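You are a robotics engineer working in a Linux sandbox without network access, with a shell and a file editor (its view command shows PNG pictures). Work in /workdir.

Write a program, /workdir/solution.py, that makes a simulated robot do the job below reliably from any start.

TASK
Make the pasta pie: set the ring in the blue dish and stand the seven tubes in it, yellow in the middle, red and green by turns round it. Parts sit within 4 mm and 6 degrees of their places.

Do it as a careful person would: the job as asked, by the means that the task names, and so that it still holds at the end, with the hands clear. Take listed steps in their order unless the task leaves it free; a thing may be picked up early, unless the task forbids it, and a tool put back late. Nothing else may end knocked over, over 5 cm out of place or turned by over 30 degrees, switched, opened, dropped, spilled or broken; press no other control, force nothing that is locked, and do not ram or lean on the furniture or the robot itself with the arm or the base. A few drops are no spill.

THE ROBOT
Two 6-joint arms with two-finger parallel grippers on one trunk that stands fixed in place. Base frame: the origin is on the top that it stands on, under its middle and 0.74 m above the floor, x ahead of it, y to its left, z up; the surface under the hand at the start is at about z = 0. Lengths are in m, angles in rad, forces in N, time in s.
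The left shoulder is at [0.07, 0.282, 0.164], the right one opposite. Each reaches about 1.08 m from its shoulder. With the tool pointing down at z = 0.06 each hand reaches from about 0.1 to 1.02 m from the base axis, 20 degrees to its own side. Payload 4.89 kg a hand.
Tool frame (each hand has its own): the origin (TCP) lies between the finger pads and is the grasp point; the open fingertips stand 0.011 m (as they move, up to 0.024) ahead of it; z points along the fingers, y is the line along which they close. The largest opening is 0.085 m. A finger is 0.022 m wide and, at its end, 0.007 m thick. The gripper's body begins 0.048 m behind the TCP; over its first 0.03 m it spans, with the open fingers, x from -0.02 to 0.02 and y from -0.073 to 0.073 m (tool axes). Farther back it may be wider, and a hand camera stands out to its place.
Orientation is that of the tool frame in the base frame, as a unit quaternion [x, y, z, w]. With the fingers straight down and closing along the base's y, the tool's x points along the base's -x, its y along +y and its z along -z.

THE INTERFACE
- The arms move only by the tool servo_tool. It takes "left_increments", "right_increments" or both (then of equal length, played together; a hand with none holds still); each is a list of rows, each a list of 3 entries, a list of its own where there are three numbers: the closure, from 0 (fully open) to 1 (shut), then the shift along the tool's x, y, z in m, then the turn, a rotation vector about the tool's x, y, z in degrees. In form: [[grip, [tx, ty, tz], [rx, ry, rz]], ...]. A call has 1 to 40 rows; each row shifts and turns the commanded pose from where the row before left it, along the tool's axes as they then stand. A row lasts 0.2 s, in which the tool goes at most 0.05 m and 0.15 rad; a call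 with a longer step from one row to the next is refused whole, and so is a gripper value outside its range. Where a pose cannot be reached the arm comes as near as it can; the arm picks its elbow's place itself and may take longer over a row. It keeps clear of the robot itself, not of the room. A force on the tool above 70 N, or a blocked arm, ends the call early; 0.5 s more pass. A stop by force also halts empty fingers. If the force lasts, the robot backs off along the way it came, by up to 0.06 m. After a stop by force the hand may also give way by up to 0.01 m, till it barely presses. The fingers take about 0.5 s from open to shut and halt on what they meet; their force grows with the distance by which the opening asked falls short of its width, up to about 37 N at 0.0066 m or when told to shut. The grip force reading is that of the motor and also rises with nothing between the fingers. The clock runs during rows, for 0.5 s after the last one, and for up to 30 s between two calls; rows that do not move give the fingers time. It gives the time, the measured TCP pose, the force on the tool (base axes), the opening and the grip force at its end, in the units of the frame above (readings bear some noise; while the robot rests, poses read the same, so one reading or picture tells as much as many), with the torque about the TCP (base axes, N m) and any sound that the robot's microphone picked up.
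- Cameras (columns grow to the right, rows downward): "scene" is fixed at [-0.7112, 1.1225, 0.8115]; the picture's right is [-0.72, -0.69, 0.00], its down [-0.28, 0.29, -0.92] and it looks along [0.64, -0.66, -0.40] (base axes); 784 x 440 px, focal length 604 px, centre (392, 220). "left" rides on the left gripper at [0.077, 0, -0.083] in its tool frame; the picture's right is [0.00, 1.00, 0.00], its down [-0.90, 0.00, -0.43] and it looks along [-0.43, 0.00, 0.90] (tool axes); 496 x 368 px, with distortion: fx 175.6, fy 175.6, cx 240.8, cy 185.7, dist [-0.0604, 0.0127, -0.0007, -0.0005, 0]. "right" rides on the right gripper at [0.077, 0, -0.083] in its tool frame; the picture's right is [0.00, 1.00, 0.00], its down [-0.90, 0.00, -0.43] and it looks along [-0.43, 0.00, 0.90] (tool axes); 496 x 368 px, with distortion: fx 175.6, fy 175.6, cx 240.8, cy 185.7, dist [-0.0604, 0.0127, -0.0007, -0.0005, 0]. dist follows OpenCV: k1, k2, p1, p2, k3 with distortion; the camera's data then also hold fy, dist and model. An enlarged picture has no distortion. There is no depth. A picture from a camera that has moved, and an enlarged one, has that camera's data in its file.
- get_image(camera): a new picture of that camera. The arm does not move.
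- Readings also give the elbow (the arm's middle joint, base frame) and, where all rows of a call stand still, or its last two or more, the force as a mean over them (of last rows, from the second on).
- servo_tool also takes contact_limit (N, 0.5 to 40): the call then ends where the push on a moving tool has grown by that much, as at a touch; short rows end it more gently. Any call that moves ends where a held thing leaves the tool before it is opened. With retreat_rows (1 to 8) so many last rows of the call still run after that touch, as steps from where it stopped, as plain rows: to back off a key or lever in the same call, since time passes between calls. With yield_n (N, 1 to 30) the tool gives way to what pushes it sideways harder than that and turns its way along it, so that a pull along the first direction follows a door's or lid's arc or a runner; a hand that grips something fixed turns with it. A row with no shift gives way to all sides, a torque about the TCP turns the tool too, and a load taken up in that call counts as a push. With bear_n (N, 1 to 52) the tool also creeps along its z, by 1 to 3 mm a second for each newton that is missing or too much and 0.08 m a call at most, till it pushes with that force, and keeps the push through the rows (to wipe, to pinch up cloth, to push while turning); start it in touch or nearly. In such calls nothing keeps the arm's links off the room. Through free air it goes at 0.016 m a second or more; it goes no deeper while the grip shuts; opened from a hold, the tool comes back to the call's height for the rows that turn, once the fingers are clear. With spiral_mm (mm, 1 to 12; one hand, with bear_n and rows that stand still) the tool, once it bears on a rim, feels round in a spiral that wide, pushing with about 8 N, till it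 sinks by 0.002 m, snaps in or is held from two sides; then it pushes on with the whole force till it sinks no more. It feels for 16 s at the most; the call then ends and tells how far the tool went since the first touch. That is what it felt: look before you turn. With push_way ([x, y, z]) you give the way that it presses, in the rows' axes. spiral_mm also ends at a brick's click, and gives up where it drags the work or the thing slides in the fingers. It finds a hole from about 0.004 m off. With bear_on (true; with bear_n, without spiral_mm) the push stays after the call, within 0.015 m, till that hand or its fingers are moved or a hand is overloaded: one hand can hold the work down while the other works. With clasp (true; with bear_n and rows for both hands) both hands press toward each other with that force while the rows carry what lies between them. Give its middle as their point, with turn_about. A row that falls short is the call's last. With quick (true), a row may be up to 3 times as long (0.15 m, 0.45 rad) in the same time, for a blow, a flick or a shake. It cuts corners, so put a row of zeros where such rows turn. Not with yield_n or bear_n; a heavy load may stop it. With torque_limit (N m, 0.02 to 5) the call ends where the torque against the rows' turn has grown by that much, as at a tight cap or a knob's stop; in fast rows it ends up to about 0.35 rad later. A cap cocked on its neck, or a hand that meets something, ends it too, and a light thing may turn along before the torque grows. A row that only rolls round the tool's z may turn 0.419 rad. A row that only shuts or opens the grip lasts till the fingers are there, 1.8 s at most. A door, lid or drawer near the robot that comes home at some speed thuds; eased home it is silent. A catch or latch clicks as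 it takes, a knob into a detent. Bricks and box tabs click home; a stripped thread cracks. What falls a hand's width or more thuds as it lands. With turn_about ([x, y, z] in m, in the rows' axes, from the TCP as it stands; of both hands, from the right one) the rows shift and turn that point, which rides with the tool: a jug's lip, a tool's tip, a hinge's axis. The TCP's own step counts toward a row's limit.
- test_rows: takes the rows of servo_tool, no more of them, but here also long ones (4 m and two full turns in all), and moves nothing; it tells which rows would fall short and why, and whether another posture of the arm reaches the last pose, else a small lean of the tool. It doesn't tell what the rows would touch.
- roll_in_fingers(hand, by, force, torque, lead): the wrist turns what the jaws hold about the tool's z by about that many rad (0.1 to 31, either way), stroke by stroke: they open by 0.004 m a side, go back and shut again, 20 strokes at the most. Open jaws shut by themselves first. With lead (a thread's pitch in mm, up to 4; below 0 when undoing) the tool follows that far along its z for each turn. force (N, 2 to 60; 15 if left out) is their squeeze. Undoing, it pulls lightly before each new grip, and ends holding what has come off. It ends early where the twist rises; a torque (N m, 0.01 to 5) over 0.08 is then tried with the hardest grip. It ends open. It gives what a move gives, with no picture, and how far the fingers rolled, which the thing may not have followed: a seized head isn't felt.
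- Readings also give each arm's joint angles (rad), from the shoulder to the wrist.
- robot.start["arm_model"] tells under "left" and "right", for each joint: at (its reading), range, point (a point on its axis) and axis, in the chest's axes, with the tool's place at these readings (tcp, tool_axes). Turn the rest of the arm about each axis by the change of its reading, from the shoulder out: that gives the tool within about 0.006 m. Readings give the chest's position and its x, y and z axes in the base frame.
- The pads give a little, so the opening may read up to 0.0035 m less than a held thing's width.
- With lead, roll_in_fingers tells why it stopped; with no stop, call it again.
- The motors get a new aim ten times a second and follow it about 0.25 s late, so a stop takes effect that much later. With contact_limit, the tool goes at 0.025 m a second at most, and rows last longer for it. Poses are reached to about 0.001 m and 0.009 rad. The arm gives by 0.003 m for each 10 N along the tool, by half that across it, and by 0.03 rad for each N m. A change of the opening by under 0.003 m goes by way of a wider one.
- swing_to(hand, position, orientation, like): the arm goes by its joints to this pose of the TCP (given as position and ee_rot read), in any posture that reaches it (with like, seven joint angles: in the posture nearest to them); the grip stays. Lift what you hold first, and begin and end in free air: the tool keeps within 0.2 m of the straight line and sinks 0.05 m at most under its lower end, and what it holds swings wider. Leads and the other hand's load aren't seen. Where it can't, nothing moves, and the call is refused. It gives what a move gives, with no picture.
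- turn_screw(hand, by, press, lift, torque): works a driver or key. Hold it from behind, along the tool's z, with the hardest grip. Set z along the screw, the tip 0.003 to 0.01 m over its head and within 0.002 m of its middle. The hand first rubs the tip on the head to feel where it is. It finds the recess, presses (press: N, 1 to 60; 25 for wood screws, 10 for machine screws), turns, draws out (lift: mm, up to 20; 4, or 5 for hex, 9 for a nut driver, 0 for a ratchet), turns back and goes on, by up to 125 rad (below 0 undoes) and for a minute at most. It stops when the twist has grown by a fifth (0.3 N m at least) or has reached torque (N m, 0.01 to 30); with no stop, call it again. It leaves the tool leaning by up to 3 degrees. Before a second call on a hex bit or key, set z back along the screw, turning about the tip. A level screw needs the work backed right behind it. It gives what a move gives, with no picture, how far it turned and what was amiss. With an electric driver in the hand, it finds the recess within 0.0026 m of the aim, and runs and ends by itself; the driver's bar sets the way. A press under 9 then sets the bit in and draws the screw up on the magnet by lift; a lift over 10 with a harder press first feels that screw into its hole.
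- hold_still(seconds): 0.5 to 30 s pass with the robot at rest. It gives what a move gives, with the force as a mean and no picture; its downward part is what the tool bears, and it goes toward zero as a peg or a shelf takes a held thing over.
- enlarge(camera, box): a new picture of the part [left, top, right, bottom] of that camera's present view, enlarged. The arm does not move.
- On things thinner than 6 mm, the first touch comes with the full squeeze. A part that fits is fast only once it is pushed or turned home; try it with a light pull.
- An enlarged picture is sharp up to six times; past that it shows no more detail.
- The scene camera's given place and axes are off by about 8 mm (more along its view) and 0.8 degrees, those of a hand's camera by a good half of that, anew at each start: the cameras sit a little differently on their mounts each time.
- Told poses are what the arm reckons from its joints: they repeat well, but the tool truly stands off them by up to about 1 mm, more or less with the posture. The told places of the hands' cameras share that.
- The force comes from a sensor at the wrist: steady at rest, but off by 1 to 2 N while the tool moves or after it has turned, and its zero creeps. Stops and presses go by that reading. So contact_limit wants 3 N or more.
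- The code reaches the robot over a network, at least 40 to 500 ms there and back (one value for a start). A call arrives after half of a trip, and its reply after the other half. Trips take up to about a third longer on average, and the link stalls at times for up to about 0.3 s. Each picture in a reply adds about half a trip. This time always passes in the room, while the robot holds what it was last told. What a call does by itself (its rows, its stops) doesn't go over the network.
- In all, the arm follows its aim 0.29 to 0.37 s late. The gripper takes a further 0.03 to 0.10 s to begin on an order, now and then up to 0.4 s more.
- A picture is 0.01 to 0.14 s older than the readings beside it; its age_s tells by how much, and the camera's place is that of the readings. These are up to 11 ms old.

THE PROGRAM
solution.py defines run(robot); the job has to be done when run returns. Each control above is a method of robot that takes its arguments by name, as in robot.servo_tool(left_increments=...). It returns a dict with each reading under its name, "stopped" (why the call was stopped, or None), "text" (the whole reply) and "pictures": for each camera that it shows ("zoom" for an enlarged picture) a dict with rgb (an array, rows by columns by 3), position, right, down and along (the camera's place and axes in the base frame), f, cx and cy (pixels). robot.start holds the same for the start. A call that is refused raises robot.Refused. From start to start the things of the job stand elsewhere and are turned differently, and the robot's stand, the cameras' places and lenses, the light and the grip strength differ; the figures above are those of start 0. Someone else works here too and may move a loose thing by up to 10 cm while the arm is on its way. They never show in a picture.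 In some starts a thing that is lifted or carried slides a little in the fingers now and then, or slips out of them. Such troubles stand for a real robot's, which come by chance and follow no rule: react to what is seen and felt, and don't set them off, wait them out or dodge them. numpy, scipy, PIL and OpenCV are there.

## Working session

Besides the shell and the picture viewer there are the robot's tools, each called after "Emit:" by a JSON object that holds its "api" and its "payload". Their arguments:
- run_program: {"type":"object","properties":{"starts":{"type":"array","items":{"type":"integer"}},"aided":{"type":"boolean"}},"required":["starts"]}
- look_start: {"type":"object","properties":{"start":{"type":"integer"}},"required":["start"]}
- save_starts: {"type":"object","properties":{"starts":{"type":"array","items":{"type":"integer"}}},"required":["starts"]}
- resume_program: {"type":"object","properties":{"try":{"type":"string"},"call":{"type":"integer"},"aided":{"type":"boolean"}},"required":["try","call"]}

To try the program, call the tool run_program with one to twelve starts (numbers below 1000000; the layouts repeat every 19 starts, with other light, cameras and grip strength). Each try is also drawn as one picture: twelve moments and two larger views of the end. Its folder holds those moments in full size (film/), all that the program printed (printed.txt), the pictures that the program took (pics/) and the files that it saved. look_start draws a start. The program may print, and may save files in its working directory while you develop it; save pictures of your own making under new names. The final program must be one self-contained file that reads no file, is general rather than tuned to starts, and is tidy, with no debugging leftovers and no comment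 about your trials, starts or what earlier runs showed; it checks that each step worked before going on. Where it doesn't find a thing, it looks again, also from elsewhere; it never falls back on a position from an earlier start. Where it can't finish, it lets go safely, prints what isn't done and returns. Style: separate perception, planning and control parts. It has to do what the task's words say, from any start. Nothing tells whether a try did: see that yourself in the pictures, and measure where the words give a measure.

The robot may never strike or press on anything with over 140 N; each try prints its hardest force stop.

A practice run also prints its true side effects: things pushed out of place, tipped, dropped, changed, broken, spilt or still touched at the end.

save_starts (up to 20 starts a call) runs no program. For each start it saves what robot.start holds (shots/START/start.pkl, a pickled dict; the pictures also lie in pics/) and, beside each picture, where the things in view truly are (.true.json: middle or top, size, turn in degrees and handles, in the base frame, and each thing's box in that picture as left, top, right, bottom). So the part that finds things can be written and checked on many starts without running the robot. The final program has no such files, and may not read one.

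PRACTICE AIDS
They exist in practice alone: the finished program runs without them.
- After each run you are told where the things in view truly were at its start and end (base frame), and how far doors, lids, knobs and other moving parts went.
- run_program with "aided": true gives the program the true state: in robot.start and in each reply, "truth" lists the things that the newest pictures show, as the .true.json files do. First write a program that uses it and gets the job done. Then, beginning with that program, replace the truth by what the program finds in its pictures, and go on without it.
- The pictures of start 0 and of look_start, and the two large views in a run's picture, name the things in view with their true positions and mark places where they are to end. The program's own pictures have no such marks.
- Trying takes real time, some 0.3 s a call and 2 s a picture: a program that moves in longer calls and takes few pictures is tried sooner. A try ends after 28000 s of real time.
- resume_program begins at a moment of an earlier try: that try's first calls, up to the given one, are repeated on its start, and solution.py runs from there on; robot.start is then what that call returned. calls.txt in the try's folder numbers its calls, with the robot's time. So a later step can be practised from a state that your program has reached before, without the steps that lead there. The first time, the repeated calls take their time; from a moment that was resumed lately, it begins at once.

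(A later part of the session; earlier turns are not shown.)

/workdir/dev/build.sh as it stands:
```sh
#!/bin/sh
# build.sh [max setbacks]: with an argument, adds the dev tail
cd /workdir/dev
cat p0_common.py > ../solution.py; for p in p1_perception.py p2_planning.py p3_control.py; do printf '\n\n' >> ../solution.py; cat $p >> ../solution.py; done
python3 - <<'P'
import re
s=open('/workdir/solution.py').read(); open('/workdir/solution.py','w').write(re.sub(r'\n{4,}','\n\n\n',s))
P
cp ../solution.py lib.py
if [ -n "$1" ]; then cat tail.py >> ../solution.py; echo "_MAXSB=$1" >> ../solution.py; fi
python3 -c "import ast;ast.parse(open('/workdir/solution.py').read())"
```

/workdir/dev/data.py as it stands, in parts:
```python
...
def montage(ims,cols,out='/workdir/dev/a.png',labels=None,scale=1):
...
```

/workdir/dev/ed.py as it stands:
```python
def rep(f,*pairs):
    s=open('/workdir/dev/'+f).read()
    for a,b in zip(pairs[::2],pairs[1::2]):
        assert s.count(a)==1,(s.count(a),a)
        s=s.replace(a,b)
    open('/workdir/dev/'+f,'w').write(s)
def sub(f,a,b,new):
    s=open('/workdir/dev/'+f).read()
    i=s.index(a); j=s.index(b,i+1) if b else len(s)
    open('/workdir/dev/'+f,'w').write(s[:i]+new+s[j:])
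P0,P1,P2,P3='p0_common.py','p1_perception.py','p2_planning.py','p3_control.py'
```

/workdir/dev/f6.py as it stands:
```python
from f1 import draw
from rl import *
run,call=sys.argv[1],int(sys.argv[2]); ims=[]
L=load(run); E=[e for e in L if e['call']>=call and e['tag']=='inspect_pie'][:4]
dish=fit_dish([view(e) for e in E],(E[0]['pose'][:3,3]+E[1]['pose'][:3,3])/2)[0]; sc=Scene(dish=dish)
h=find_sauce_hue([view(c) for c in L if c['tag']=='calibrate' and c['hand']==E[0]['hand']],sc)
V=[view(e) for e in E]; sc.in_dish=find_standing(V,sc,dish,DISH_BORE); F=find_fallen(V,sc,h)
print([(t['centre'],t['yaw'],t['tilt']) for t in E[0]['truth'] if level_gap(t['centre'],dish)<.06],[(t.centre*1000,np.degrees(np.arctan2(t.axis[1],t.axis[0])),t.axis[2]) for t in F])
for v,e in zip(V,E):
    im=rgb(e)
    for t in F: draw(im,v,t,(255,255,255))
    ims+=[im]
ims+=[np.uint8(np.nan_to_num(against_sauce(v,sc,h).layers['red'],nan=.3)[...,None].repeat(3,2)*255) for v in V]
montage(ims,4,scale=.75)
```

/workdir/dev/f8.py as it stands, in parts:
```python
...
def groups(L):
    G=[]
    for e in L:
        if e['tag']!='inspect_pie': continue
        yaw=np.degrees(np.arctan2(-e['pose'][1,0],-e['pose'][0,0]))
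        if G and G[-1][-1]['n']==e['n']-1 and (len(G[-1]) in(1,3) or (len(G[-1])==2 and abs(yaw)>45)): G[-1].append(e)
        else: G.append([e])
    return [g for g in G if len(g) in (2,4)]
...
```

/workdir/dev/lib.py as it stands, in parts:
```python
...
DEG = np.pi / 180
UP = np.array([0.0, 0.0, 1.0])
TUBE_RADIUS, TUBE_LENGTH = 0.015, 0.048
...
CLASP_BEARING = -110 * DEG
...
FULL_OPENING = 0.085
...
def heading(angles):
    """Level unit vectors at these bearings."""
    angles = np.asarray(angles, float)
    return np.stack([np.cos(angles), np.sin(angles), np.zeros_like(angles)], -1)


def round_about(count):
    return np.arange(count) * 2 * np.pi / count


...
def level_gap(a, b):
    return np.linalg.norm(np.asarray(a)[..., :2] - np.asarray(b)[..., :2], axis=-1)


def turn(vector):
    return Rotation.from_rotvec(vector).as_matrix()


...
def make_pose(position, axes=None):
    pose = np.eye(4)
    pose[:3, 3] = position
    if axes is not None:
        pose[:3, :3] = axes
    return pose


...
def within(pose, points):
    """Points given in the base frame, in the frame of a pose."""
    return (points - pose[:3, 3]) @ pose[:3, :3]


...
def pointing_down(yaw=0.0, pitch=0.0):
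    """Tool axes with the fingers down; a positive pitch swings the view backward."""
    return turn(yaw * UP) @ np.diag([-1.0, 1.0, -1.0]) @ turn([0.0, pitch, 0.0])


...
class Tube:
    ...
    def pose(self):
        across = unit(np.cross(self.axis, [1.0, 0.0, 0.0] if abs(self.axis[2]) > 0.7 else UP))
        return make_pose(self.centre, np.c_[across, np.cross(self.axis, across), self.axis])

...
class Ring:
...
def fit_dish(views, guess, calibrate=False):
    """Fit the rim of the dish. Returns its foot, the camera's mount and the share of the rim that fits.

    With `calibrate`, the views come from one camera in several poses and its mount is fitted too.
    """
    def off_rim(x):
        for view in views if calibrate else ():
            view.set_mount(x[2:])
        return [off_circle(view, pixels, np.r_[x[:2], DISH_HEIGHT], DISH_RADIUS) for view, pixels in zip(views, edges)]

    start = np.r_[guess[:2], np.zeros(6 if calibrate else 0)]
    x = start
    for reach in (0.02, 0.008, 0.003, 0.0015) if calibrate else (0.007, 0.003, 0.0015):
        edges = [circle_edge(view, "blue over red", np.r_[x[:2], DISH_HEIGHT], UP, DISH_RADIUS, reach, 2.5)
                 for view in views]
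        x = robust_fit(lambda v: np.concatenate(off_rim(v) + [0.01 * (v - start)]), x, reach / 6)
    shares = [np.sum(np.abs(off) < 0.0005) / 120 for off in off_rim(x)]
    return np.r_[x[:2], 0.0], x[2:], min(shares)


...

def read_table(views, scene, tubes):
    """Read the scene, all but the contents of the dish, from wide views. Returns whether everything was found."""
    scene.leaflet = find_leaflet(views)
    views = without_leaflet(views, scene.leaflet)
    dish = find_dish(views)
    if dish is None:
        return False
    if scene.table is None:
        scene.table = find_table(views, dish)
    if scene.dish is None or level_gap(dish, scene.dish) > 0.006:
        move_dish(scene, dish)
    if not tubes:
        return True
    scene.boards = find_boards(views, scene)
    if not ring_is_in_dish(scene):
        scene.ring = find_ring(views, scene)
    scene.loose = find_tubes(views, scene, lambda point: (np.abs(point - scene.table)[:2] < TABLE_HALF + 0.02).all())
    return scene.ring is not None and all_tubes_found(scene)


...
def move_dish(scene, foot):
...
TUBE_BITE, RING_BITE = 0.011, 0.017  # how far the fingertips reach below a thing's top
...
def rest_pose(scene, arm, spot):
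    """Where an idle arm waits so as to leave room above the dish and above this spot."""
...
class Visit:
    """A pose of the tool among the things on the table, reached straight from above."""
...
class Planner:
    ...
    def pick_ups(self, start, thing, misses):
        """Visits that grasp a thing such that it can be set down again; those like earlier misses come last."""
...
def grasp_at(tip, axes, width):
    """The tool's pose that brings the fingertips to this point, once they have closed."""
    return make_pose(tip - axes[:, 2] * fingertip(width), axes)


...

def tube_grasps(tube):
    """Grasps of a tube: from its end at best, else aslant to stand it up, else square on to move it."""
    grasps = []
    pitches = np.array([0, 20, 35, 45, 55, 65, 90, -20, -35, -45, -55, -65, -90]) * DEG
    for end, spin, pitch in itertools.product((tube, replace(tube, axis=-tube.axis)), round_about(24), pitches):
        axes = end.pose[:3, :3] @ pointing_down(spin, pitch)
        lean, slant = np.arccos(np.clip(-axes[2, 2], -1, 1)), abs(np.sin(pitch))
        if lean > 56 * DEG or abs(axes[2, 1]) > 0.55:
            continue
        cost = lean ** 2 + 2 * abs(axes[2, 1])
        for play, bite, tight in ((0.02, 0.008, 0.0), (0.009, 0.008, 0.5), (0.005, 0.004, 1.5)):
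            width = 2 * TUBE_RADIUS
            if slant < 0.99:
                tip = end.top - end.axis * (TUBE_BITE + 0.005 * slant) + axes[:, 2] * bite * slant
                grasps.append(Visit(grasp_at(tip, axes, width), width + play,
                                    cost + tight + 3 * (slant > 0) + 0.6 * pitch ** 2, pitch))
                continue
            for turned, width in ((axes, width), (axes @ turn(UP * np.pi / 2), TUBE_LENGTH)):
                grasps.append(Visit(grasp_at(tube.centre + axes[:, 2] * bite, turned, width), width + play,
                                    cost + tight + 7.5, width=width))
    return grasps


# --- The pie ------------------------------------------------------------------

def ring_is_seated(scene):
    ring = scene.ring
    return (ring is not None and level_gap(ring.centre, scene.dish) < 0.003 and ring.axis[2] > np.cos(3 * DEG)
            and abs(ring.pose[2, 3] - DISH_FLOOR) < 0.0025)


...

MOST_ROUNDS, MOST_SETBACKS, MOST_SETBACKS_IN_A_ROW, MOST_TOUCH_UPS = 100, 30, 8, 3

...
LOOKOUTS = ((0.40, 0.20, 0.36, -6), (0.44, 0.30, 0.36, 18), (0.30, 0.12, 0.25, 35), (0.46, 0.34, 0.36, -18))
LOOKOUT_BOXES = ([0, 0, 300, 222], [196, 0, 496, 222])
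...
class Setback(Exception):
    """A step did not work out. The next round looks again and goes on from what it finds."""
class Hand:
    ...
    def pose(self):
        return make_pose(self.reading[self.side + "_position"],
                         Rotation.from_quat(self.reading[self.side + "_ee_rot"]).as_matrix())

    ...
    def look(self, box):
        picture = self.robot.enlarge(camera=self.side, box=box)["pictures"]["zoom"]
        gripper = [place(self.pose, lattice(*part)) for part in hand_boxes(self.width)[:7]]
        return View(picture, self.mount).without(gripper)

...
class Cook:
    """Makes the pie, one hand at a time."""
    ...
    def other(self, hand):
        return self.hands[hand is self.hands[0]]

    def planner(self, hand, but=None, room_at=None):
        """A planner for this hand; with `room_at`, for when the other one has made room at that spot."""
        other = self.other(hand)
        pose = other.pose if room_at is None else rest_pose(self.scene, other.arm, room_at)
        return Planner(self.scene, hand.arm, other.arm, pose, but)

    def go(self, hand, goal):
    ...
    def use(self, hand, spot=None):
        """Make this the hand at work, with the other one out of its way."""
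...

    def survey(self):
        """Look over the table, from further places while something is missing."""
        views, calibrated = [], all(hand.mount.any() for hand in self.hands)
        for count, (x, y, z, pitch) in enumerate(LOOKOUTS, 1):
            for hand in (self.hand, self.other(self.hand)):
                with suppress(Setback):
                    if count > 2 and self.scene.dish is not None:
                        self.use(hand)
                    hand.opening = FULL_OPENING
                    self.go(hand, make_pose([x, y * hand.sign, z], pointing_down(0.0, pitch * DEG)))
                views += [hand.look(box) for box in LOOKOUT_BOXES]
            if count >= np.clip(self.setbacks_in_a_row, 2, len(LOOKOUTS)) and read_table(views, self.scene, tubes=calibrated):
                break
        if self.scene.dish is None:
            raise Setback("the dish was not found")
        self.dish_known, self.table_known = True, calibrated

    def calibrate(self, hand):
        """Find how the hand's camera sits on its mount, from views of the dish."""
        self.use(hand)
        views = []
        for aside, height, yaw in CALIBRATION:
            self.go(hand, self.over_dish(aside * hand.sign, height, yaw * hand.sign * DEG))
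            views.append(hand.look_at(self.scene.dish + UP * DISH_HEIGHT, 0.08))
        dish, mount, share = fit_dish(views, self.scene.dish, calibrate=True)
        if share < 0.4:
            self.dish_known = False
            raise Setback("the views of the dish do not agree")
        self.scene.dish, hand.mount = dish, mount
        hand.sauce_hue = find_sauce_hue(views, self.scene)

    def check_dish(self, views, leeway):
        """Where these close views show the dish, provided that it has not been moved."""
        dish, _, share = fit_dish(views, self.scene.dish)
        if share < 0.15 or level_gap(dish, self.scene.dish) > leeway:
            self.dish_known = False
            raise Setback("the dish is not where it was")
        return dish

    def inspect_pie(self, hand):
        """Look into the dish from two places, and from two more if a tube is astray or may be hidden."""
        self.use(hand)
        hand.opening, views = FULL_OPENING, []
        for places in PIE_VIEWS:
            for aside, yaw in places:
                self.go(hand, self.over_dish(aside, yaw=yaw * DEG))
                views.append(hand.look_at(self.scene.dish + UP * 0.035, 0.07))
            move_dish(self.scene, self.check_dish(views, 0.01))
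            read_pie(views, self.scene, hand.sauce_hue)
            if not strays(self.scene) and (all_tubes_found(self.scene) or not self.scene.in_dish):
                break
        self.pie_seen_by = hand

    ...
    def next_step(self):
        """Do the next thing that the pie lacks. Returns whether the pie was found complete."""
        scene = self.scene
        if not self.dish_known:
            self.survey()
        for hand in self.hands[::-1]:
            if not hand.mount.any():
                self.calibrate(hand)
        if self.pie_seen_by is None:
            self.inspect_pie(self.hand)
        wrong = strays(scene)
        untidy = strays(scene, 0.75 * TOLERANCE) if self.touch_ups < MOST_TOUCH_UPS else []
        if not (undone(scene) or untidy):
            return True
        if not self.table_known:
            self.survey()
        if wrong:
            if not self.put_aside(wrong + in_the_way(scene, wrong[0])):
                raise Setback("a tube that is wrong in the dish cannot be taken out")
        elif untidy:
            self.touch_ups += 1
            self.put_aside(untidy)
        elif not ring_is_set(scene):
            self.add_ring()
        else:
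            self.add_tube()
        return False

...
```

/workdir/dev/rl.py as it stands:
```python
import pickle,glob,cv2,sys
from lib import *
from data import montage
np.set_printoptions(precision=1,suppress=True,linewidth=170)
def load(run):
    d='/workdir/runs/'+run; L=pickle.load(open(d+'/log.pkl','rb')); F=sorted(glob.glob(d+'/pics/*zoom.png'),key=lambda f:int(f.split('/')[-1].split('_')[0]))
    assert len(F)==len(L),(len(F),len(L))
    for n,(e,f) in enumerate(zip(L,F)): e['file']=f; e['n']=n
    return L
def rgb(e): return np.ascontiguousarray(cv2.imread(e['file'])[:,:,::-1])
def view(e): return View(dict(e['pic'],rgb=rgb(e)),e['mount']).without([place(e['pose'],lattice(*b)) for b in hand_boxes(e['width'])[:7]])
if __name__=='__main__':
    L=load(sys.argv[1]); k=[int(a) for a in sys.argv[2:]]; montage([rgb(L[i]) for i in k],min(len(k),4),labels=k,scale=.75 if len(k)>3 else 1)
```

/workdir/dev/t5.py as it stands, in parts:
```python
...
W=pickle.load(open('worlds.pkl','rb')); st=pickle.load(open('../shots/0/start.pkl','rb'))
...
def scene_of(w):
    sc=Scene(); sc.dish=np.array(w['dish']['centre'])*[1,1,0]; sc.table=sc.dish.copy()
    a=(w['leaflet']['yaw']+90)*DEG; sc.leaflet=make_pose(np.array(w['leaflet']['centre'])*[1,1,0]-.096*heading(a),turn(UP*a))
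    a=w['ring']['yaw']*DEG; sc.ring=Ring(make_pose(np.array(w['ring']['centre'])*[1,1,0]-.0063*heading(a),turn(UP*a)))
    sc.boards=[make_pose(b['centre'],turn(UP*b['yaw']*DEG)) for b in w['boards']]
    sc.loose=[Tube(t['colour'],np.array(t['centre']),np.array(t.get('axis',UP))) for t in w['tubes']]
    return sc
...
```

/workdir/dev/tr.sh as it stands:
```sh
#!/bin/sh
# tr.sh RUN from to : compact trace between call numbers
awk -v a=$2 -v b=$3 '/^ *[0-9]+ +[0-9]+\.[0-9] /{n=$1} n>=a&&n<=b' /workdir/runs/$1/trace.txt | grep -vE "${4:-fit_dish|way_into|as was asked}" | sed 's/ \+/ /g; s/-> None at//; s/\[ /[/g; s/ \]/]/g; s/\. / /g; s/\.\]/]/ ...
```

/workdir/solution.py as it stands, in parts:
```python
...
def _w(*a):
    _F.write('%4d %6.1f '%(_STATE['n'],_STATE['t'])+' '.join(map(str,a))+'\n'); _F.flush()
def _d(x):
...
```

View /workdir/dev/a.png

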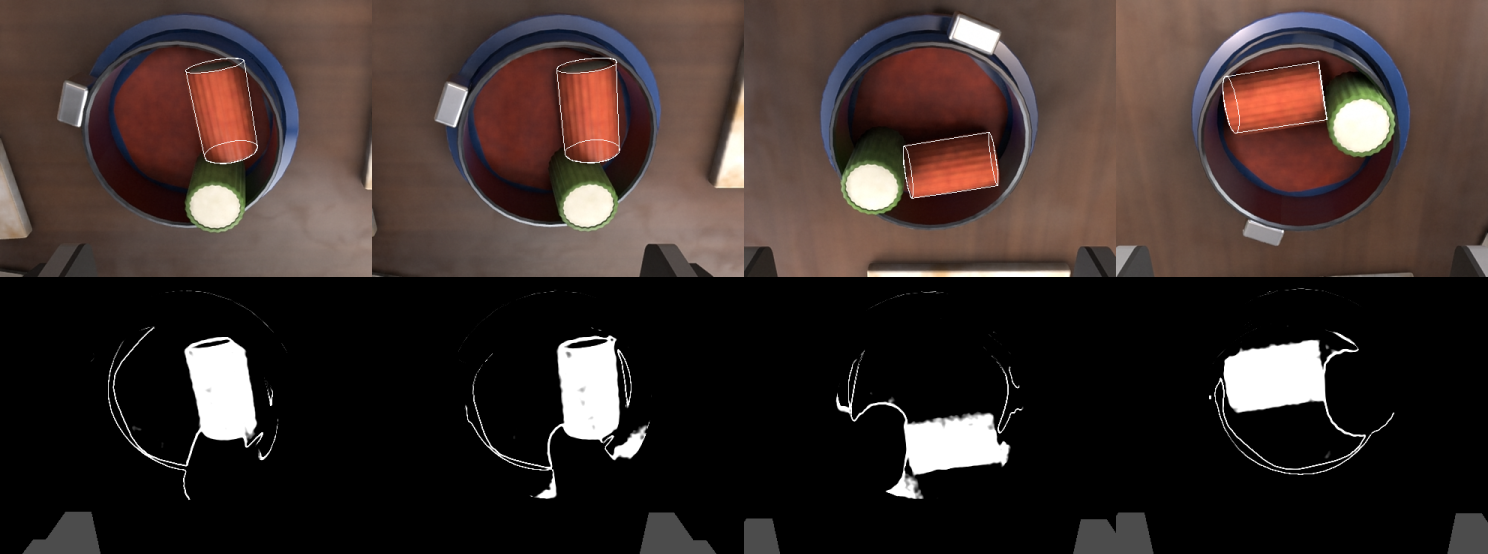

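```bash
cd /workdir/dev; python3 - <<'E'
from rl import *
L=load('018_start71'); last=None
for e in L:
    for t in e['truth'] or []:
        if 'ring' in t['name'] and t['tilt']!=last: last=t['tilt']; print(e['call'],t['centre'],t['tilt'])
E
W=250 ./tr.sh 018_start79 398 525 'fit_dish|way_into|as was asked|set_opening|feel_to|approach|loose|fit_ring'; python3 f6.py 018_start79 400
```

```text
5 [0.255, 0.43, 0.017] 0
153 [0.253, 0.034, 0.034] 13
190 [0.252, 0.005, 0.112] 0
331 [0.287, -0.212, 0.027] 180
419 [0.25, 0.009, 0.112] 179
427 [0.25, 0.009, 0.029] 175
464 [0.254, 0.005, 0.111] 179
497 [0.543, 0.37, 0.017] 180
534 [0.253, 0.006, 0.111] 179
542 [0.253, 0.006, 0.029] 175
561 [0.253, 0.006, 0.111] 180
630 [0.253, 0.006, 0.109] 179
638 [0.253, 0.006, 0.029] 175
657 [0.253, 0.005, 0.112] 179
689 [0.544, 0.368, 0.017] 180
726 [0.252, 0.006, 0.11] 179
734 [0.252, 0.005, 0.029] 175
753 [0.253, 0.006, 0.112] 180
822 [0.253, 0.006, 0.109] 179
830 [0.252, 0.005, 0.029] 175
849 [0.252, 0.005, 0.112] 180
918 [0.254, 0.005, 0.109] 179
926 [0.253, 0.005, 0.029] 175
945 [0.253, 0.004, 0.111] 179
977 [0.543, 0.369, 0.017] 180
1014 [0.253, 0.005, 0.11] 179
1022 [0.253, 0.005, 0.029] 175
1041 [0.252, 0.004, 0.111] 179
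1073 [0.543, 0.368, 0.017] 180
1118 [0.253, 0.006, 0.029] 175
1137 [0.252, 0.006, 0.112] 180
1214 [0.253, 0.005, 0.029] 175
1233 [0.252, 0.005, 0.111] 179
1265 [0.544, 0.37, 0.017] 180
1302 [0.253, 0.005, 0.11] 179
1310 [0.253, 0.006, 0.029] 175
1329 [0.253, 0.005, 0.112] 180
1406 [0.252, 0.006, 0.029] 175
1425 [0.253, 0.005, 0.112] 179
1457 [0.542, 0.369, 0.017] 180
1494 [0.253, 0.005, 0.108] 179
1502 [0.252, 0.005, 0.029] 175
1521 [0.253, 0.005, 0.111] 179
1553 [0.543, 0.37, 0.017] 180
1590 [0.254, 0.005, 0.109] 179
1598 [0.253, 0.006, 0.029] 175
1617 [0.253, 0.005, 0.111] 180
1686 [0.253, 0.006, 0.111] 179
1694 [0.252, 0.005, 0.029] 175
1713 [0.253, 0.004, 0.111] 180
1782 [0.253, 0.005, 0.11] 179
1790 [0.252, 0.006, 0.029] 175
1809 [0.252, 0.004, 0.112] 180
1886 [0.253, 0.005, 0.029] 175
1905 [0.253, 0.005, 0.112] 179
1937 [0.545, 0.368, 0.017] 180
1982 [0.252, 0.005, 0.029] 175
2001 [0.252, 0.005, 0.112] 180
2078 [0.252, 0.005, 0.029] 175
2097 [0.253, 0.005, 0.112] 179
2129 [0.542, 0.37, 0.017] 180
2174 [0.252, 0.005, 0.029] 175
2193 [0.253, 0.005, 0.111] 179
2225 [0.544, 0.369, 0.017] 180
2270 [0.253, 0.005, 0.029] 175
2289 [0.253, 0.005, 0.111] 179
2321 [0.543, 0.368, 0.017] 180
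2358 [0.253, 0.005, 0.109] 179
2366 [0.252, 0.005, 0.029] 175
2385 [0.253, 0.004, 0.112] 179
 400 580.0 ! SLIP y[0 at [255.5 -89.2 135]
 407 586.5 read_pie [v103, v104] dish[254.6 -88.4 0] ring[254.6 -89.4 8] b-109.5 t[0 0] boards2
 in [g[228.8 -75.7 32], y[249.6 -102.3 32], r[255 -59.4 32], r[282.7 -104 32], g[281.3 -73.7 32]]  -> None 
 413 600.3 read_pie [v103, v104, v105, v106] dish[254.6 -88.4 0] ring[254.8 -89.3 8] b-109.5 t[0 0] boards2
 in [g[228.7 -75.7 32], y[249.6 -102.3 32], r[254.9 -59.4 32], r[282.6 -104 32], g[281.2 -73.7 32]]  -> None 
 429 619.6 read_table [v107, v108, v109, v110, v111, v112, v113, v114] dish[254.6 -88.4 0] ring[254.8 -89.3 8] b-109.5 t[0 0] boards2
 in [g[228.7 -75.7 32], y[249.6 -102.3 32], r[254.9 -59.4 32], r[282.6 -104 32], g[281.2 -73.7 32]] -> True (1.2s)
 429 619.6 choose [y[249.6 -102.3 32]] -> None (1.3s)
 429 619.6 choose [r[282.6 -104 32]] -> None (1.3s)
 429 619.6 choose [g[228.7 -75.7 32]] -> None (1.3s)
 429 619.6 choose [g[281.2 -73.7 32]] -> None (1.3s)
 429 619.6 choose [r[254.9 -59.4 32]] -> None (1.3s)
 429 619.6 choose [ring[254.8 -89.3 8] b-109.5 t[0 0]] -> [ring[254.8 -89.3 8] b-109.5 t[0 0], left] 
 in [g[228.7 -75.7 32], y[249.6 -102.3 32], r[254.9 -59.4 32], r[282.6 -104 32], g[281.2 -73.7 32]] [254.8 -89.3 25] 0.0120 -> ring[255.2 -90.6 8] b-110.0 t[0 0] 
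 437 637.9 look_closely ring[254.8 -89.3 8] b-109.5 t[0 0] -> ring[255.2 -90.6 8] b-110.0 t[0 0] 
 445 653.7 ! SLIP ring at [211.5 -110.3 134.7]
 445 653.7 SETBACK the fingers do not hold what they should ['next_step', 'put_aside', 'take', 'check_hold']
 in [g[229.5 -76.8 32], y[250.4 -103.5 32], r[255.8 -60.6 32], r[282.3 -105 32], g[282.2 -75 32]] [255.2 -89.7 25] 0.0060 -> ring[254.3 -89.5 8] b-111.5 t[0 0] 
 452 660.8 read_pie [v117, v118] dish[255.2 -89.7 0] ring[254.3 -89.5 8] b-111.5 t[0 0] boards2
 in [g[229.5 -76.8 32], y[250.4 -103.5 32], r[255.8 -60.6 32], r[282.3 -105 32], g[282.2 -75 32]]  -> None 
 458 675.0 read_pie [v117, v118, v119, v120] dish[255.2 -89.6 0] ring[254.3 -89.6 8] b-111.5 t[0 0] boards2
 in [g[229.4 -76.8 32], y[250.2 -103.5 32], r[255.6 -60.6 32], r[282.1 -104.9 32], g[282 -75 32]]  -> None (1.7s)
 474 694.4 read_table [v121, v122, v123, v124, v125, v126, v127, v128] dish[255.2 -89.6 0] ring[254.3 -89.6 8] b-111.5 t[0 0] boards2
 in [g[229.4 -76.8 32], y[250.2 -103.5 32], r[255.6 -60.6 32], r[282.1 -104.9 32], g[282 -75 32]] -> True (1.2s)
 474 694.4 choose [y[250.2 -103.5 32]] -> None (1.3s)
 474 694.4 choose [r[282.1 -104.9 32]] -> None (1.3s)
 474 694.4 choose [g[229.4 -76.8 32]] -> None (1.2s)
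 474 694.4 choose [g[282 -75 32]] -> None (1.3s)
 474 694.4 choose [r[255.6 -60.6 32]] -> None (1.3s)
 474 694.4 choose [ring[254.3 -89.6 8] b-111.5 t[0 0]] -> [ring[254.3 -89.6 8] b-111.5 t[0 0], left] 
 in [g[229.4 -76.8 32], y[250.2 -103.5 32], r[255.6 -60.6 32], r[282.1 -104.9 32], g[282 -75 32]] [254.3 -89.6 25] 0.0120 -> ring[254.4 -89.3 8] b-111.5 t[0 0] 
 482 712.7 look_closely ring[254.3 -89.6 8] b-111.5 t[0 0] -> ring[254.4 -89.3 8] b-111.5 t[0 0] 
 492 731.7 ! SLIP ring at [347.2 141.2 134.2]
 in [g[229.4 -76.9 32], y[250.2 -103.6 32], r[255.7 -60.7 32], r[282.2 -105 32], g[282 -75.1 32]] [255.3 -89.7 25] 0.0060 -> None 
 499 739.3 read_pie [v131, v132] dish[255.3 -89.7 0] None boards2
 in [g[229.4 -76.9 32], y[250.2 -103.6 32], r[255.7 -60.7 32], r[282.2 -105 32], g[282 -75.1 32]]  -> None 
 in [g[229.3 -76.9 32], y[250.1 -103.6 32], r[255.5 -60.7 32], r[282 -105 32], g[281.9 -75.1 32]] [255.2 -89.8 25] 0.0060 -> None 
 505 753.4 read_pie [v131, v132, v133, v134] dish[255.2 -89.8 0] None boards2
 in [g[229.3 -76.9 32], y[250.1 -103.6 32], r[255.5 -60.7 32], r[282 -105 32], g[281.9 -75.1 32]]  -> None (1.1s)
 521 772.3 read_table [v135, v136, v137, v138, v139, v140, v141, v142] dish[255.2 -89.8 0] ring[331.2 93 12.4] b0.0 t[0 0] boards2
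 in [g[229.3 -76.9 32], y[250.1 -103.6 32], r[255.5 -60.7 32], r[282 -105 32], g[281.9 -75.1 32]] -> True (1.6s)
 521 772.3 choose [g[229.3 -76.9 32]] -> None (1.3s)
 521 772.3 choose [y[250.1 -103.6 32]] -> None (1.3s)
 521 772.3 choose [r[255.5 -60.7 32]] -> None (1.3s)
 521 772.3 choose [r[282 -105 32]] -> None (1.3s)
 521 772.3 choose [g[281.9 -75.1 32]] -> None (1.3s)
 521 772.3 choose [r[255.5 -60.7 32]] -> None (1.3s)
 521 772.3 choose [y[250.1 -103.6 32]] -> None (1.3s)
 521 772.3 choose [g[281.9 -75.1 32]] -> None (1.3s)
 521 772.3 choose [r[282 -105 32]] -> None (1.3s)
 521 772.3 SETBACK a tube that is wrong in the dish cannot be taken out ['next_step']
[([0.253, -0.096, 0.025], -109.0, 0), ([0.25, -0.103, 0.032], 72.0, 0), ([0.281, -0.074, 0.032], 101.0, 0), ([0.255, -0.06, 0.032], -83.0, 0), ([0.229, -0.076, 0.032], 160.0, 0), ([0.283, -0.105, 0.032], -79.0, 0), ([0.255, -0.089, 0.009], -90.0, 0)] []
```

View /workdir/dev/a.png

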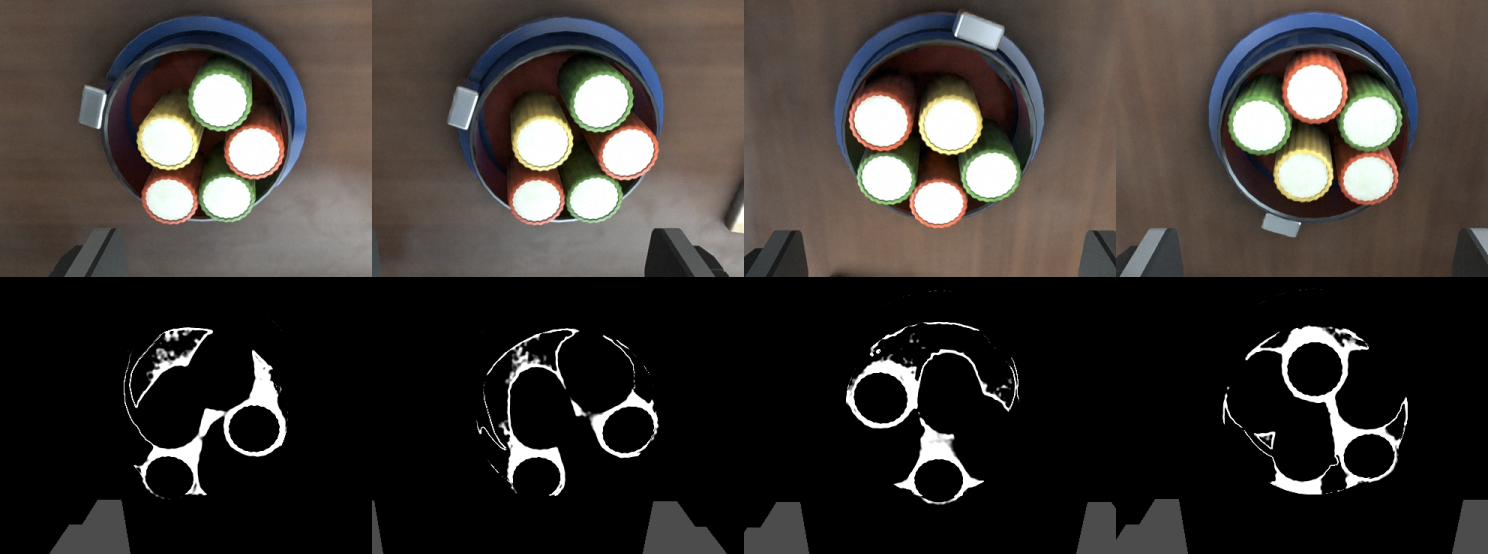

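```bash
cd /workdir/dev; W=200 ./tr.sh 018_start84 785 792 'way_into|as was asked|set_opening|feel_to|loose|fit_ring'; W=200 ./tr.sh 018_start84 888 894 'way_into|as was asked|set_opening|feel_to|loose|fit_ring';  W=170 ./tr.sh 018_start84 824 832 'way_into|as was asked|loose|fit_ring'; W=170 ./tr.sh 018_start84 1012 1020 'way_into|as was asked|loose|fit_ring'; grep -h "fit_dish \[v[0-9]*\] " ../runs/01[578]_*/trace.txt | sed -E 's/.*, ([0-9.]+)\].*/\1/' | sort -n | head -30 | tr '\n' ' '; python3 - <<'E'
from rl import *
L=load('018_start84'); E=[e for e in L if e['call'] in (790,791,892,893)]
montage([rgb(e) for e in E],4,scale=.75)
E
```

```text
 in [g[329.7 -67.4 32], y[355.5 -82.8 32], r[356.6 -52.4 32], r[382.6 -98.2 32], g[382.8 -67.7 32]] [356.3 -113.9 32] -> [[354.9 -115.3 32], [356.4 -112.6 32], [356.1 -113.2 32]] 
 789 1180.1 approach  -> V([356.1 -113.2 80.7] z[0 0 -1] x[-0.9 -0.5 0] o34 c3.4 rp0) 
 791 1180.1 fit_dish [v207] [356.4 -83.6 0] -> [[354.3 -89.4 0], [], 0.5333] 
 791 1180.1 SETBACK the dish is not where it was ['next_step', 'add_tube', 'stand_in_pie', 'look_at_held', 'check_dish']
 in [g[329.9 -67 32], y[355.8 -82.4 32], r[356.9 -52.1 32], r[382.8 -97.9 32], g[383.1 -67.4 32]] [356.6 -113.6 32] -> [[355.2 -115 32], [356.6 -112.3 32], [356.4 -112.9 32]] 
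 891 1338.9 approach  -> V([356.4 -112.9 80.7] z[0 0 -1] x[-0.9 -0.5 0] o34 c3.4 rp0) 
 893 1338.9 fit_dish [v234] [356.7 -83.3 0] -> [[354.6 -89.5 0], [], 0.5333] 
 893 1338.9 SETBACK the dish is not where it was ['next_step', 'add_tube', 'stand_in_pie', 'look_at_held', 'check_dish']
 824 1223.2 approach  -> V([432.5 42.3 60.6] z[0 0 -1] x[-0.7 -0.7 0] o50 c0.0 rp0) 
 825 1223.2 look_closely g[432.5 42.3 24] -> g[433.1 41 24] 
 827 1225.3 approach  -> V([433.1 41 60.6] z[0 0 -1] x[-0.7 -0.7 0] o50 c0.0 rp0) 
 828 1226.7 set_opening right 0.0500 [433.4 40.8 135.4] w50.4 F[-0.3, -0.6, -0.4] 
 829 1229.6 feel_to right [433.1 41 85.6] 0.0050 6 -> -0.0007 at[433.3 40.8 84.9] w50.4 F[0.1, -0.2, 0.5] 
 830 1232.2 feel_to right [433.1 41 60.6] 0.0030 5 -> -0.0012 at[433.5 41.2 59.4] w50.4 F[0.2, 0.6, -0.9] 
 831 1233.5 set_opening right 0.0220 [432.7 40.8 60] w29.9 F[0.0, 0.2, -0.2] 
 832 1235.1 SETBACK the fingers do not hold what they should ['next_step', 'add_tube', 'stand_in_pie', 'take', 'check_hold']
1012 1527.9 approach  -> V([241.8 164 27.7] z[0.1 0.7 -0.7] x[0.1 0.7 0.7] o50 c4.4 rp-45) 
1013 1527.9 look_closely r[244.2 186 15] t90.0 -> r[244.7 183.4 25] t90.0 
1015 1530.1 approach  -> V([242.3 161.4 37.7] z[0.1 0.7 -0.7] x[0.1 0.7 0.7] o50 c4.2 rp-45) 
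1016 1531.3 set_opening left 0.0500 [243.2 160.3 135.3] w50.4 F[-0.2, 4.0, 11.4] 
1017 1535.3 feel_to left [242.3 161.4 62.7] 0.0050 6 -> 0.0000 at[243.1 160.4 62.7] w50.4 F[0.4, 0.2, 0.1] 
1018 1538.0 feel_to left [242.3 161.4 37.7] 0.0030 5 -> 0.0010 at[242.8 161.4 38.7] w50.4 F[0.2, -1.0, -0.2] 
1019 1539.2 set_opening left 0.0220 [242.9 161.4 38.7] w29.5 F[0.3, 0.3, -0.6] 
1020 1541.7 ! servo_tool {'stopped': 'stopped in row 5 (left hand): the held thing left the tool; the commanded pose is now the measured one'}
1020 1541.7 SETBACK the fingers do not hold what they should ['next_step', 'add_tube', 'stand_in_pie', 'take', 'check_hold']
0.4750 0.4833 0.4917 0.4917 0.4917 0.5000 0.5000 0.5000 0.5000 0.5083 0.5083 0.5083 0.5083 0.5083 0.5083 0.5167 0.5167 0.5167 0.5167 0.5167 0.5167 0.5167 0.5167 0.5167 0.5250 0.5250 0.5250 0.5250 0.5250 0.5250 
```

View /workdir/dev/a.png

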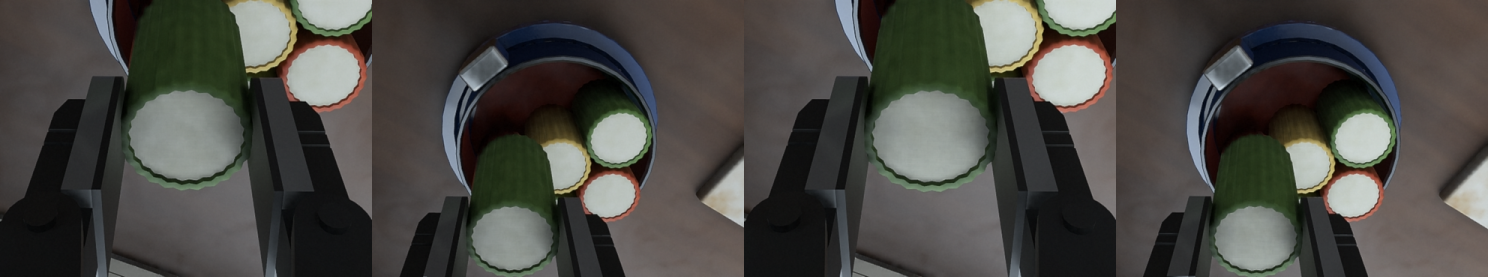

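```bash
cd /workdir/dev; grep "fit_dish" ../runs/018_start84/trace.txt | sed -E 's/ +/ /g; s/fit_dish//' | cut -c1-170 | awk 'NR<=3 || ($1>600 && $1<1000)'; python3 - <<'E'
from rl import *
L=load('018_start84')
for e in L:
    if e['tag']=='inspect_pie' and 680<e['call']<900:
        print(e['call'],e['hand'],e['pose'][:3,3]*1000,fit_dish([view(e)],np.array([.355,-.089,0]))[0][:2]*1000,e['pic'].get('age_s'))
E
```

```text
 38 44.2  [v8, v9, v10, v11, v12, v13] [353.7 -87.9 0. ] -> [[354.5 -89.3 0. ], [ -1.3 -1.2 -1.3 -0.5 6.5 -12.1], 1.0000] 
 58 76.7  [v14, v15, v16, v17, v18, v19] [354.5 -89.3 0. ] -> [[354.7 -89. 0. ], [ 2.2 2.4 1.6 -4.7 -5.1 2.6], 0.9917] 
 64 79.6  [v20, v21] [354.7 -89. 0. ] -> [[354.7 -88.8 0. ], [], 1.0000] 
 608 858.9  [v167] [354.7 -89. 0. ] -> [[354.6 -88.7 0. ], [], 0.5083] 
 623 879.0  [v168, v169] [354.7 -89. 0. ] -> [[354.5 -89. 0. ], [], 0.5750] 
 647 929.5  [v171, v172] [354.5 -89. 0. ] -> [[354.5 -89.3 0. ], [], 0.5583] 
 661 948.8  [v175] [354.5 -89.3 0. ] -> [[354.4 -89.6 0. ], [], 0.6083] 
 674 965.9  [v176, v177] [354.5 -89.3 0. ] -> [[354.4 -89.3 0. ], [], 0.5667] 
 693 1006.0  [v179, v180] [354.4 -89.3 0. ] -> [[354.5 -89.5 0. ], [], 0.5583] 
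 699 1018.8  [v179, v180, v181, v182] [354.5 -89.5 0. ] -> [[354.4 -89.5 0. ], [], 0.5583] 
 736 1079.7  [v192, v193] [356.4 -83.7 0. ] -> [[354.6 -89.3 0. ], [], 0.5583] 
 742 1092.5  [v192, v193, v194, v195] [354.6 -89.3 0. ] -> [[354.5 -89.3 0. ], [], 0.5583] 
 791 1180.1  [v207] [356.4 -83.6 0. ] -> [[354.3 -89.4 0. ], [], 0.5333] 
 822 1217.8  [v216, v217] [356.4 -83.6 0. ] -> [[354.4 -89.4 0. ], [], 0.5583] 
 839 1240.7  [v219, v220] [354.4 -89.4 0. ] -> [[354.5 -89.4 0. ], [], 0.5583] 
 845 1253.5  [v219, v220, v221, v222] [354.5 -89.4 0. ] -> [[354.5 -89.4 0. ], [], 0.5667] 
 893 1338.9  [v234] [356.7 -83.3 0. ] -> [[354.6 -89.5 0. ], [], 0.5333] 
 924 1376.7  [v243, v244] [356.7 -83.3 0. ] -> [[354.6 -89.4 0. ], [], 0.5667] 
 941 1399.7  [v246, v247] [354.6 -89.4 0. ] -> [[354.5 -89.4 0. ], [], 0.5583] 
 947 1412.5  [v246, v247, v248, v249] [354.5 -89.4 0. ] -> [[354.5 -89.3 0. ], [], 0.5583] 
 995 1496.9  [v261] [354.5 -89.3 0. ] -> [[354.4 -89.4 0. ], [], 0.5167] 
690 right [354.3 -59.4 145.5] [354.6 -89.5] 0.042
693 right [ 354.3 -119.6  145.2] [354.3 -89.5] 0.047
696 right [354.5 -89.8 145.2] [354.4 -89.5] 0.028
699 right [354.5 -89.7 145.2] [354.3 -89.3] 0.018
733 right [356.3 -53.6 144.6] [354.7 -89.5] 0.039
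736 right [ 356.  -113.8  144.8] [354.6 -89.2] 0.034
739 right [354.9 -89.5 144.1] [354.3 -89.2] 0.042
742 right [354.9 -89.3 144.1] [354.5 -89.5] 0.042
819 right [356.9 -53.7 145.2] [354.5 -89.5] 0.028
822 right [ 356.5 -113.5  144.9] [354.3 -89.3] 0.023
836 right [355.  -59.3 144.7] [354.6 -89.4] 0.045
839 right [ 355.  -119.9  145.2] [354.4 -89.5] 0.017
842 right [354.9 -90.1 144.9] [354.6 -89.3] 0.037
845 right [354.9 -90.  144.5] [354.5 -89.3] 0.018
```

```bash
cd /workdir/dev; export OMP_NUM_THREADS=1; python3 - <<'E'
from ed import *
rep(P1,'''def read_table(views, scene, tubes):
    """Read the scene, all but the contents of the dish, from wide views. Returns whether everything was found."""
''','''def read_table(views, scene, dish_leeway, dish_only):
    """Read the scene, all but the contents of the dish, from wide views. Returns whether everything was found.

    Wide views place the dish only roughly, so it keeps its place unless they show it off by more than the leeway.
    """
''',"level_gap(dish, scene.dish) > 0.006:","level_gap(dish, scene.dish) > dish_leeway:","    if not tubes:\n        return True","    if dish_only:\n        return True")
sub(P3,'    def survey(self):','    def calibrate(','''    def survey(self):
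        """Look over the table, from further places while something is missing or setbacks keep coming."""
        views, calibrated = [], all(hand.mount.any() for hand in self.hands)
        dish, dish_leeway = self.scene.dish, 0.02 if self.dish_known else 0.0
        least = np.clip(self.setbacks_in_a_row, 2, len(LOOKOUTS))
        for count, (x, y, z, pitch) in enumerate(LOOKOUTS, 1):
            for hand in (self.hand, self.other(self.hand)):
                with suppress(Setback):
                    if count > 2 and self.scene.dish is not None:
                        self.use(hand)
                    hand.opening = FULL_OPENING
                    self.go(hand, make_pose([x, y * hand.sign, z], pointing_down(0.0, pitch * DEG)))
                views += [hand.look(box) for box in LOOKOUT_BOXES]
            if count >= least and read_table(views, self.scene, dish_leeway, dish_only=not calibrated):
                break
        if self.scene.dish is None:
            raise Setback("the dish was not found")
        if self.scene.dish is not dish:
            self.pie_seen_by = None
        self.dish_known, self.table_known = True, calibrated

''')
rep(P3,'''        if not self.table_known:
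            self.survey()
        if wrong:''','''        if not self.table_known:
            self.survey()
        elif wrong:''',"= 100, 30, 8, 3","= 150, 30, 8, 3",
"move_dish(self.scene, self.check_dish(views, 0.01))","move_dish(self.scene, self.check_dish(views, 0.015))")
rep(P1,"else (0.007, 0.003, 0.0015):","else (0.011, 0.005, 0.003, 0.0015):")
sub(P2,'def tube_grasps(','# --- The pie','''def tube_grasps(tube):
    """Grasps of a tube: from its end at best, else aslant to stand it up, else square on to move it.

    Among close neighbours, the fingers open less and may take it near their edge.
    """
    grasps = []
    pitches = np.array([0, 20, 35, 45, 55, 65, 90, -20, -35, -45, -55, -65, -90]) * DEG
    for end, spin, pitch in itertools.product((tube, replace(tube, axis=-tube.axis)), round_about(24), pitches):
        axes = end.pose[:3, :3] @ pointing_down(spin, pitch)
        lean, slant = np.arccos(np.clip(-axes[2, 2], -1, 1)), abs(np.sin(pitch))
        if lean > 56 * DEG or abs(axes[2, 1]) > 0.55:
            continue
        cost = lean ** 2 + 2 * abs(axes[2, 1])
        fits = [(0.02, 0.008, 0.0, 0.0), (0.009, 0.008, 0.0, 0.5), (0.005, 0.004, 0.0, 1.5)]
        if pitch == 0:
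            fits += [(0.004, 0.0, aside, 4 + 300 * abs(aside)) for aside in (-0.0075, -0.005, 0.005, 0.0075)]
        for play, bite, aside, tight in fits:
            width = 2 * TUBE_RADIUS
            if slant < 0.99:
                tip = end.top - end.axis * (TUBE_BITE + 0.005 * slant) + axes @ [aside, 0.0, bite * slant]
                grasps.append(Visit(grasp_at(tip, axes, width), width + play,
                                    cost + tight + 3 * (slant > 0) + 0.6 * pitch ** 2, pitch))
                continue
            for turned, width in ((axes, width), (axes @ turn(UP * np.pi / 2), TUBE_LENGTH)):
                grasps.append(Visit(grasp_at(tube.centre + axes[:, 2] * bite, turned, width), width + play,
                                    cost + tight + 7.5, width=width))
    return grasps


''')
E
./build.sh; cat > t12.py <<'E'
from t5 import *
c=Cook(R); c.scene=sc=scene_of(W[3]); sc.dish=np.array([.2546,-.0884,0]); sc.ring=Ring(make_pose(sc.dish+UP*.008,turn(UP*CLASP_BEARING))); sc.loose=[]
for name,P in (('79',[[228.7,-75.7],[249.6,-102.3],[254.9,-59.4],[282.6,-104],[281.2,-73.7]]),('penta',(sc.dish+heading(round_about(5))*.0265)[:,:2]*1000),('six',(sc.dish+np.vstack([heading(round_about(6))[:5]*.031,[0,0,0]]))[:,:2]*1000)):
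  sc.in_dish=[Tube('red',np.r_[p,32]/1000) for p in P]
  for th in sc.in_dish:
    h=c.hands[0]; t=time.time(); g=next(c.planner(h,th,th.centre).pick_ups(rest_pose(sc,h.arm,sc.dish),th,[]),None)
    print(name,g and ('%.1f'%g.cost,within(g.pose,th.centre)*1000),'%.1fs'%(time.time()-t))
E
python3 t12.py
cat > d1.py <<'E'
from f8 import *
rng=np.random.default_rng(0); err=[]
for run in ('018_start84','018_start73','017_start64'):
    L=load(run); dish=np.array([t for c in L for t in (c['truth'] or []) if 'dish' in t['name']][0]['centre']); dish[2]=0
    for g in groups(L)[::2]:
        V=[view(e) for e in g[:2]]
        for r in (0,.005,.008):
            d,_,s=fit_dish(V,dish+heading(rng.uniform(0,7))*r); err.append((r,level_gap(d,dish)*1000,s))
    H=[e for e in L if e['tag']=='look_at_held'][1::2]
    for e in H:
        if level_gap(e['pose'][:3,3],dish)<.06: d,_,s=fit_dish([view(e)],dish); err.append((-1,level_gap(d,dish)*1000,s))
err=np.array(err)
for r in (-1,0,.005,.008): e=err[err[:,0]==r]; print(r,len(e),np.sort(e[:,1])[-5:],e[:,2].min())
E
python3 d1.py
```

```text
79 ('7.4', array([-7.5, -0. , 36.6])) 0.8s
79 None 0.7s
79 None 0.8s
79 ('6.9', array([ 7.5, -0. , 36.6])) 0.8s
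79 None 0.8s
penta ('6.0', array([ 0. ,  0. , 36.6])) 0.8s
penta ('6.8', array([ 0. ,  0. , 36.6])) 0.8s
penta ('13.0', array([ 7.5, -0. , 36.6])) 0.8s
penta ('11.5', array([ 5.81,  0.  , 27.31])) 1.3s
penta ('6.8', array([ 0. ,  0. , 36.6])) 0.7s
six ('0.6', array([ 0. ,  0. , 36.6])) 0.7s
six None 0.7s
six None 0.7s
six None 0.7s
six ('0.6', array([ 0. ,  0. , 36.6])) 0.8s
six None 0.7s
-1 28 [0.8 0.8 0.9 0.9 1.2] 0.5083333333333333
0 34 [0.8 0.8 0.8 0.9 1. ] 0.4666666666666667
0.005 34 [0.8 0.8 0.8 0.9 1. ] 0.4666666666666667
0.008 34 [0.8 0.8 0.8 0.9 1. ] 0.4666666666666667
```

```bash
cd /workdir/dev; cat > chaos2_tail.py <<'E'
_rng=np.random.default_rng()
_way=way_into
def way_into(scene,centre):
    if len(scene.in_dish)==4 and not _STATE.get('off'):
        _STATE['off']=1; c=centre+heading(_rng.uniform(-135,-105)*DEG)*_rng.uniform(.006,.016); _w('  ! OFF',_d(c-centre)); return [c,c,c]
    return _way(scene,centre)
_take=Cook.take
def _take2(self,*a):
    _take(self,*a)
    if _rng.random()<.3 and _STATE.get('moved',0)<3:
        _STATE['moved']=_STATE.get('moved',0)+1; d=heading(_rng.uniform(0,7))*_rng.choice([.005,.012,.03,.07]); _w('  ! DISH',_d(d)); move_dish(self.scene,self.scene.dish+d)
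Cook.take=_take2
E
./build.sh 20; cat chaos2_tail.py >> ../solution.py
```

```text
(no output)
```

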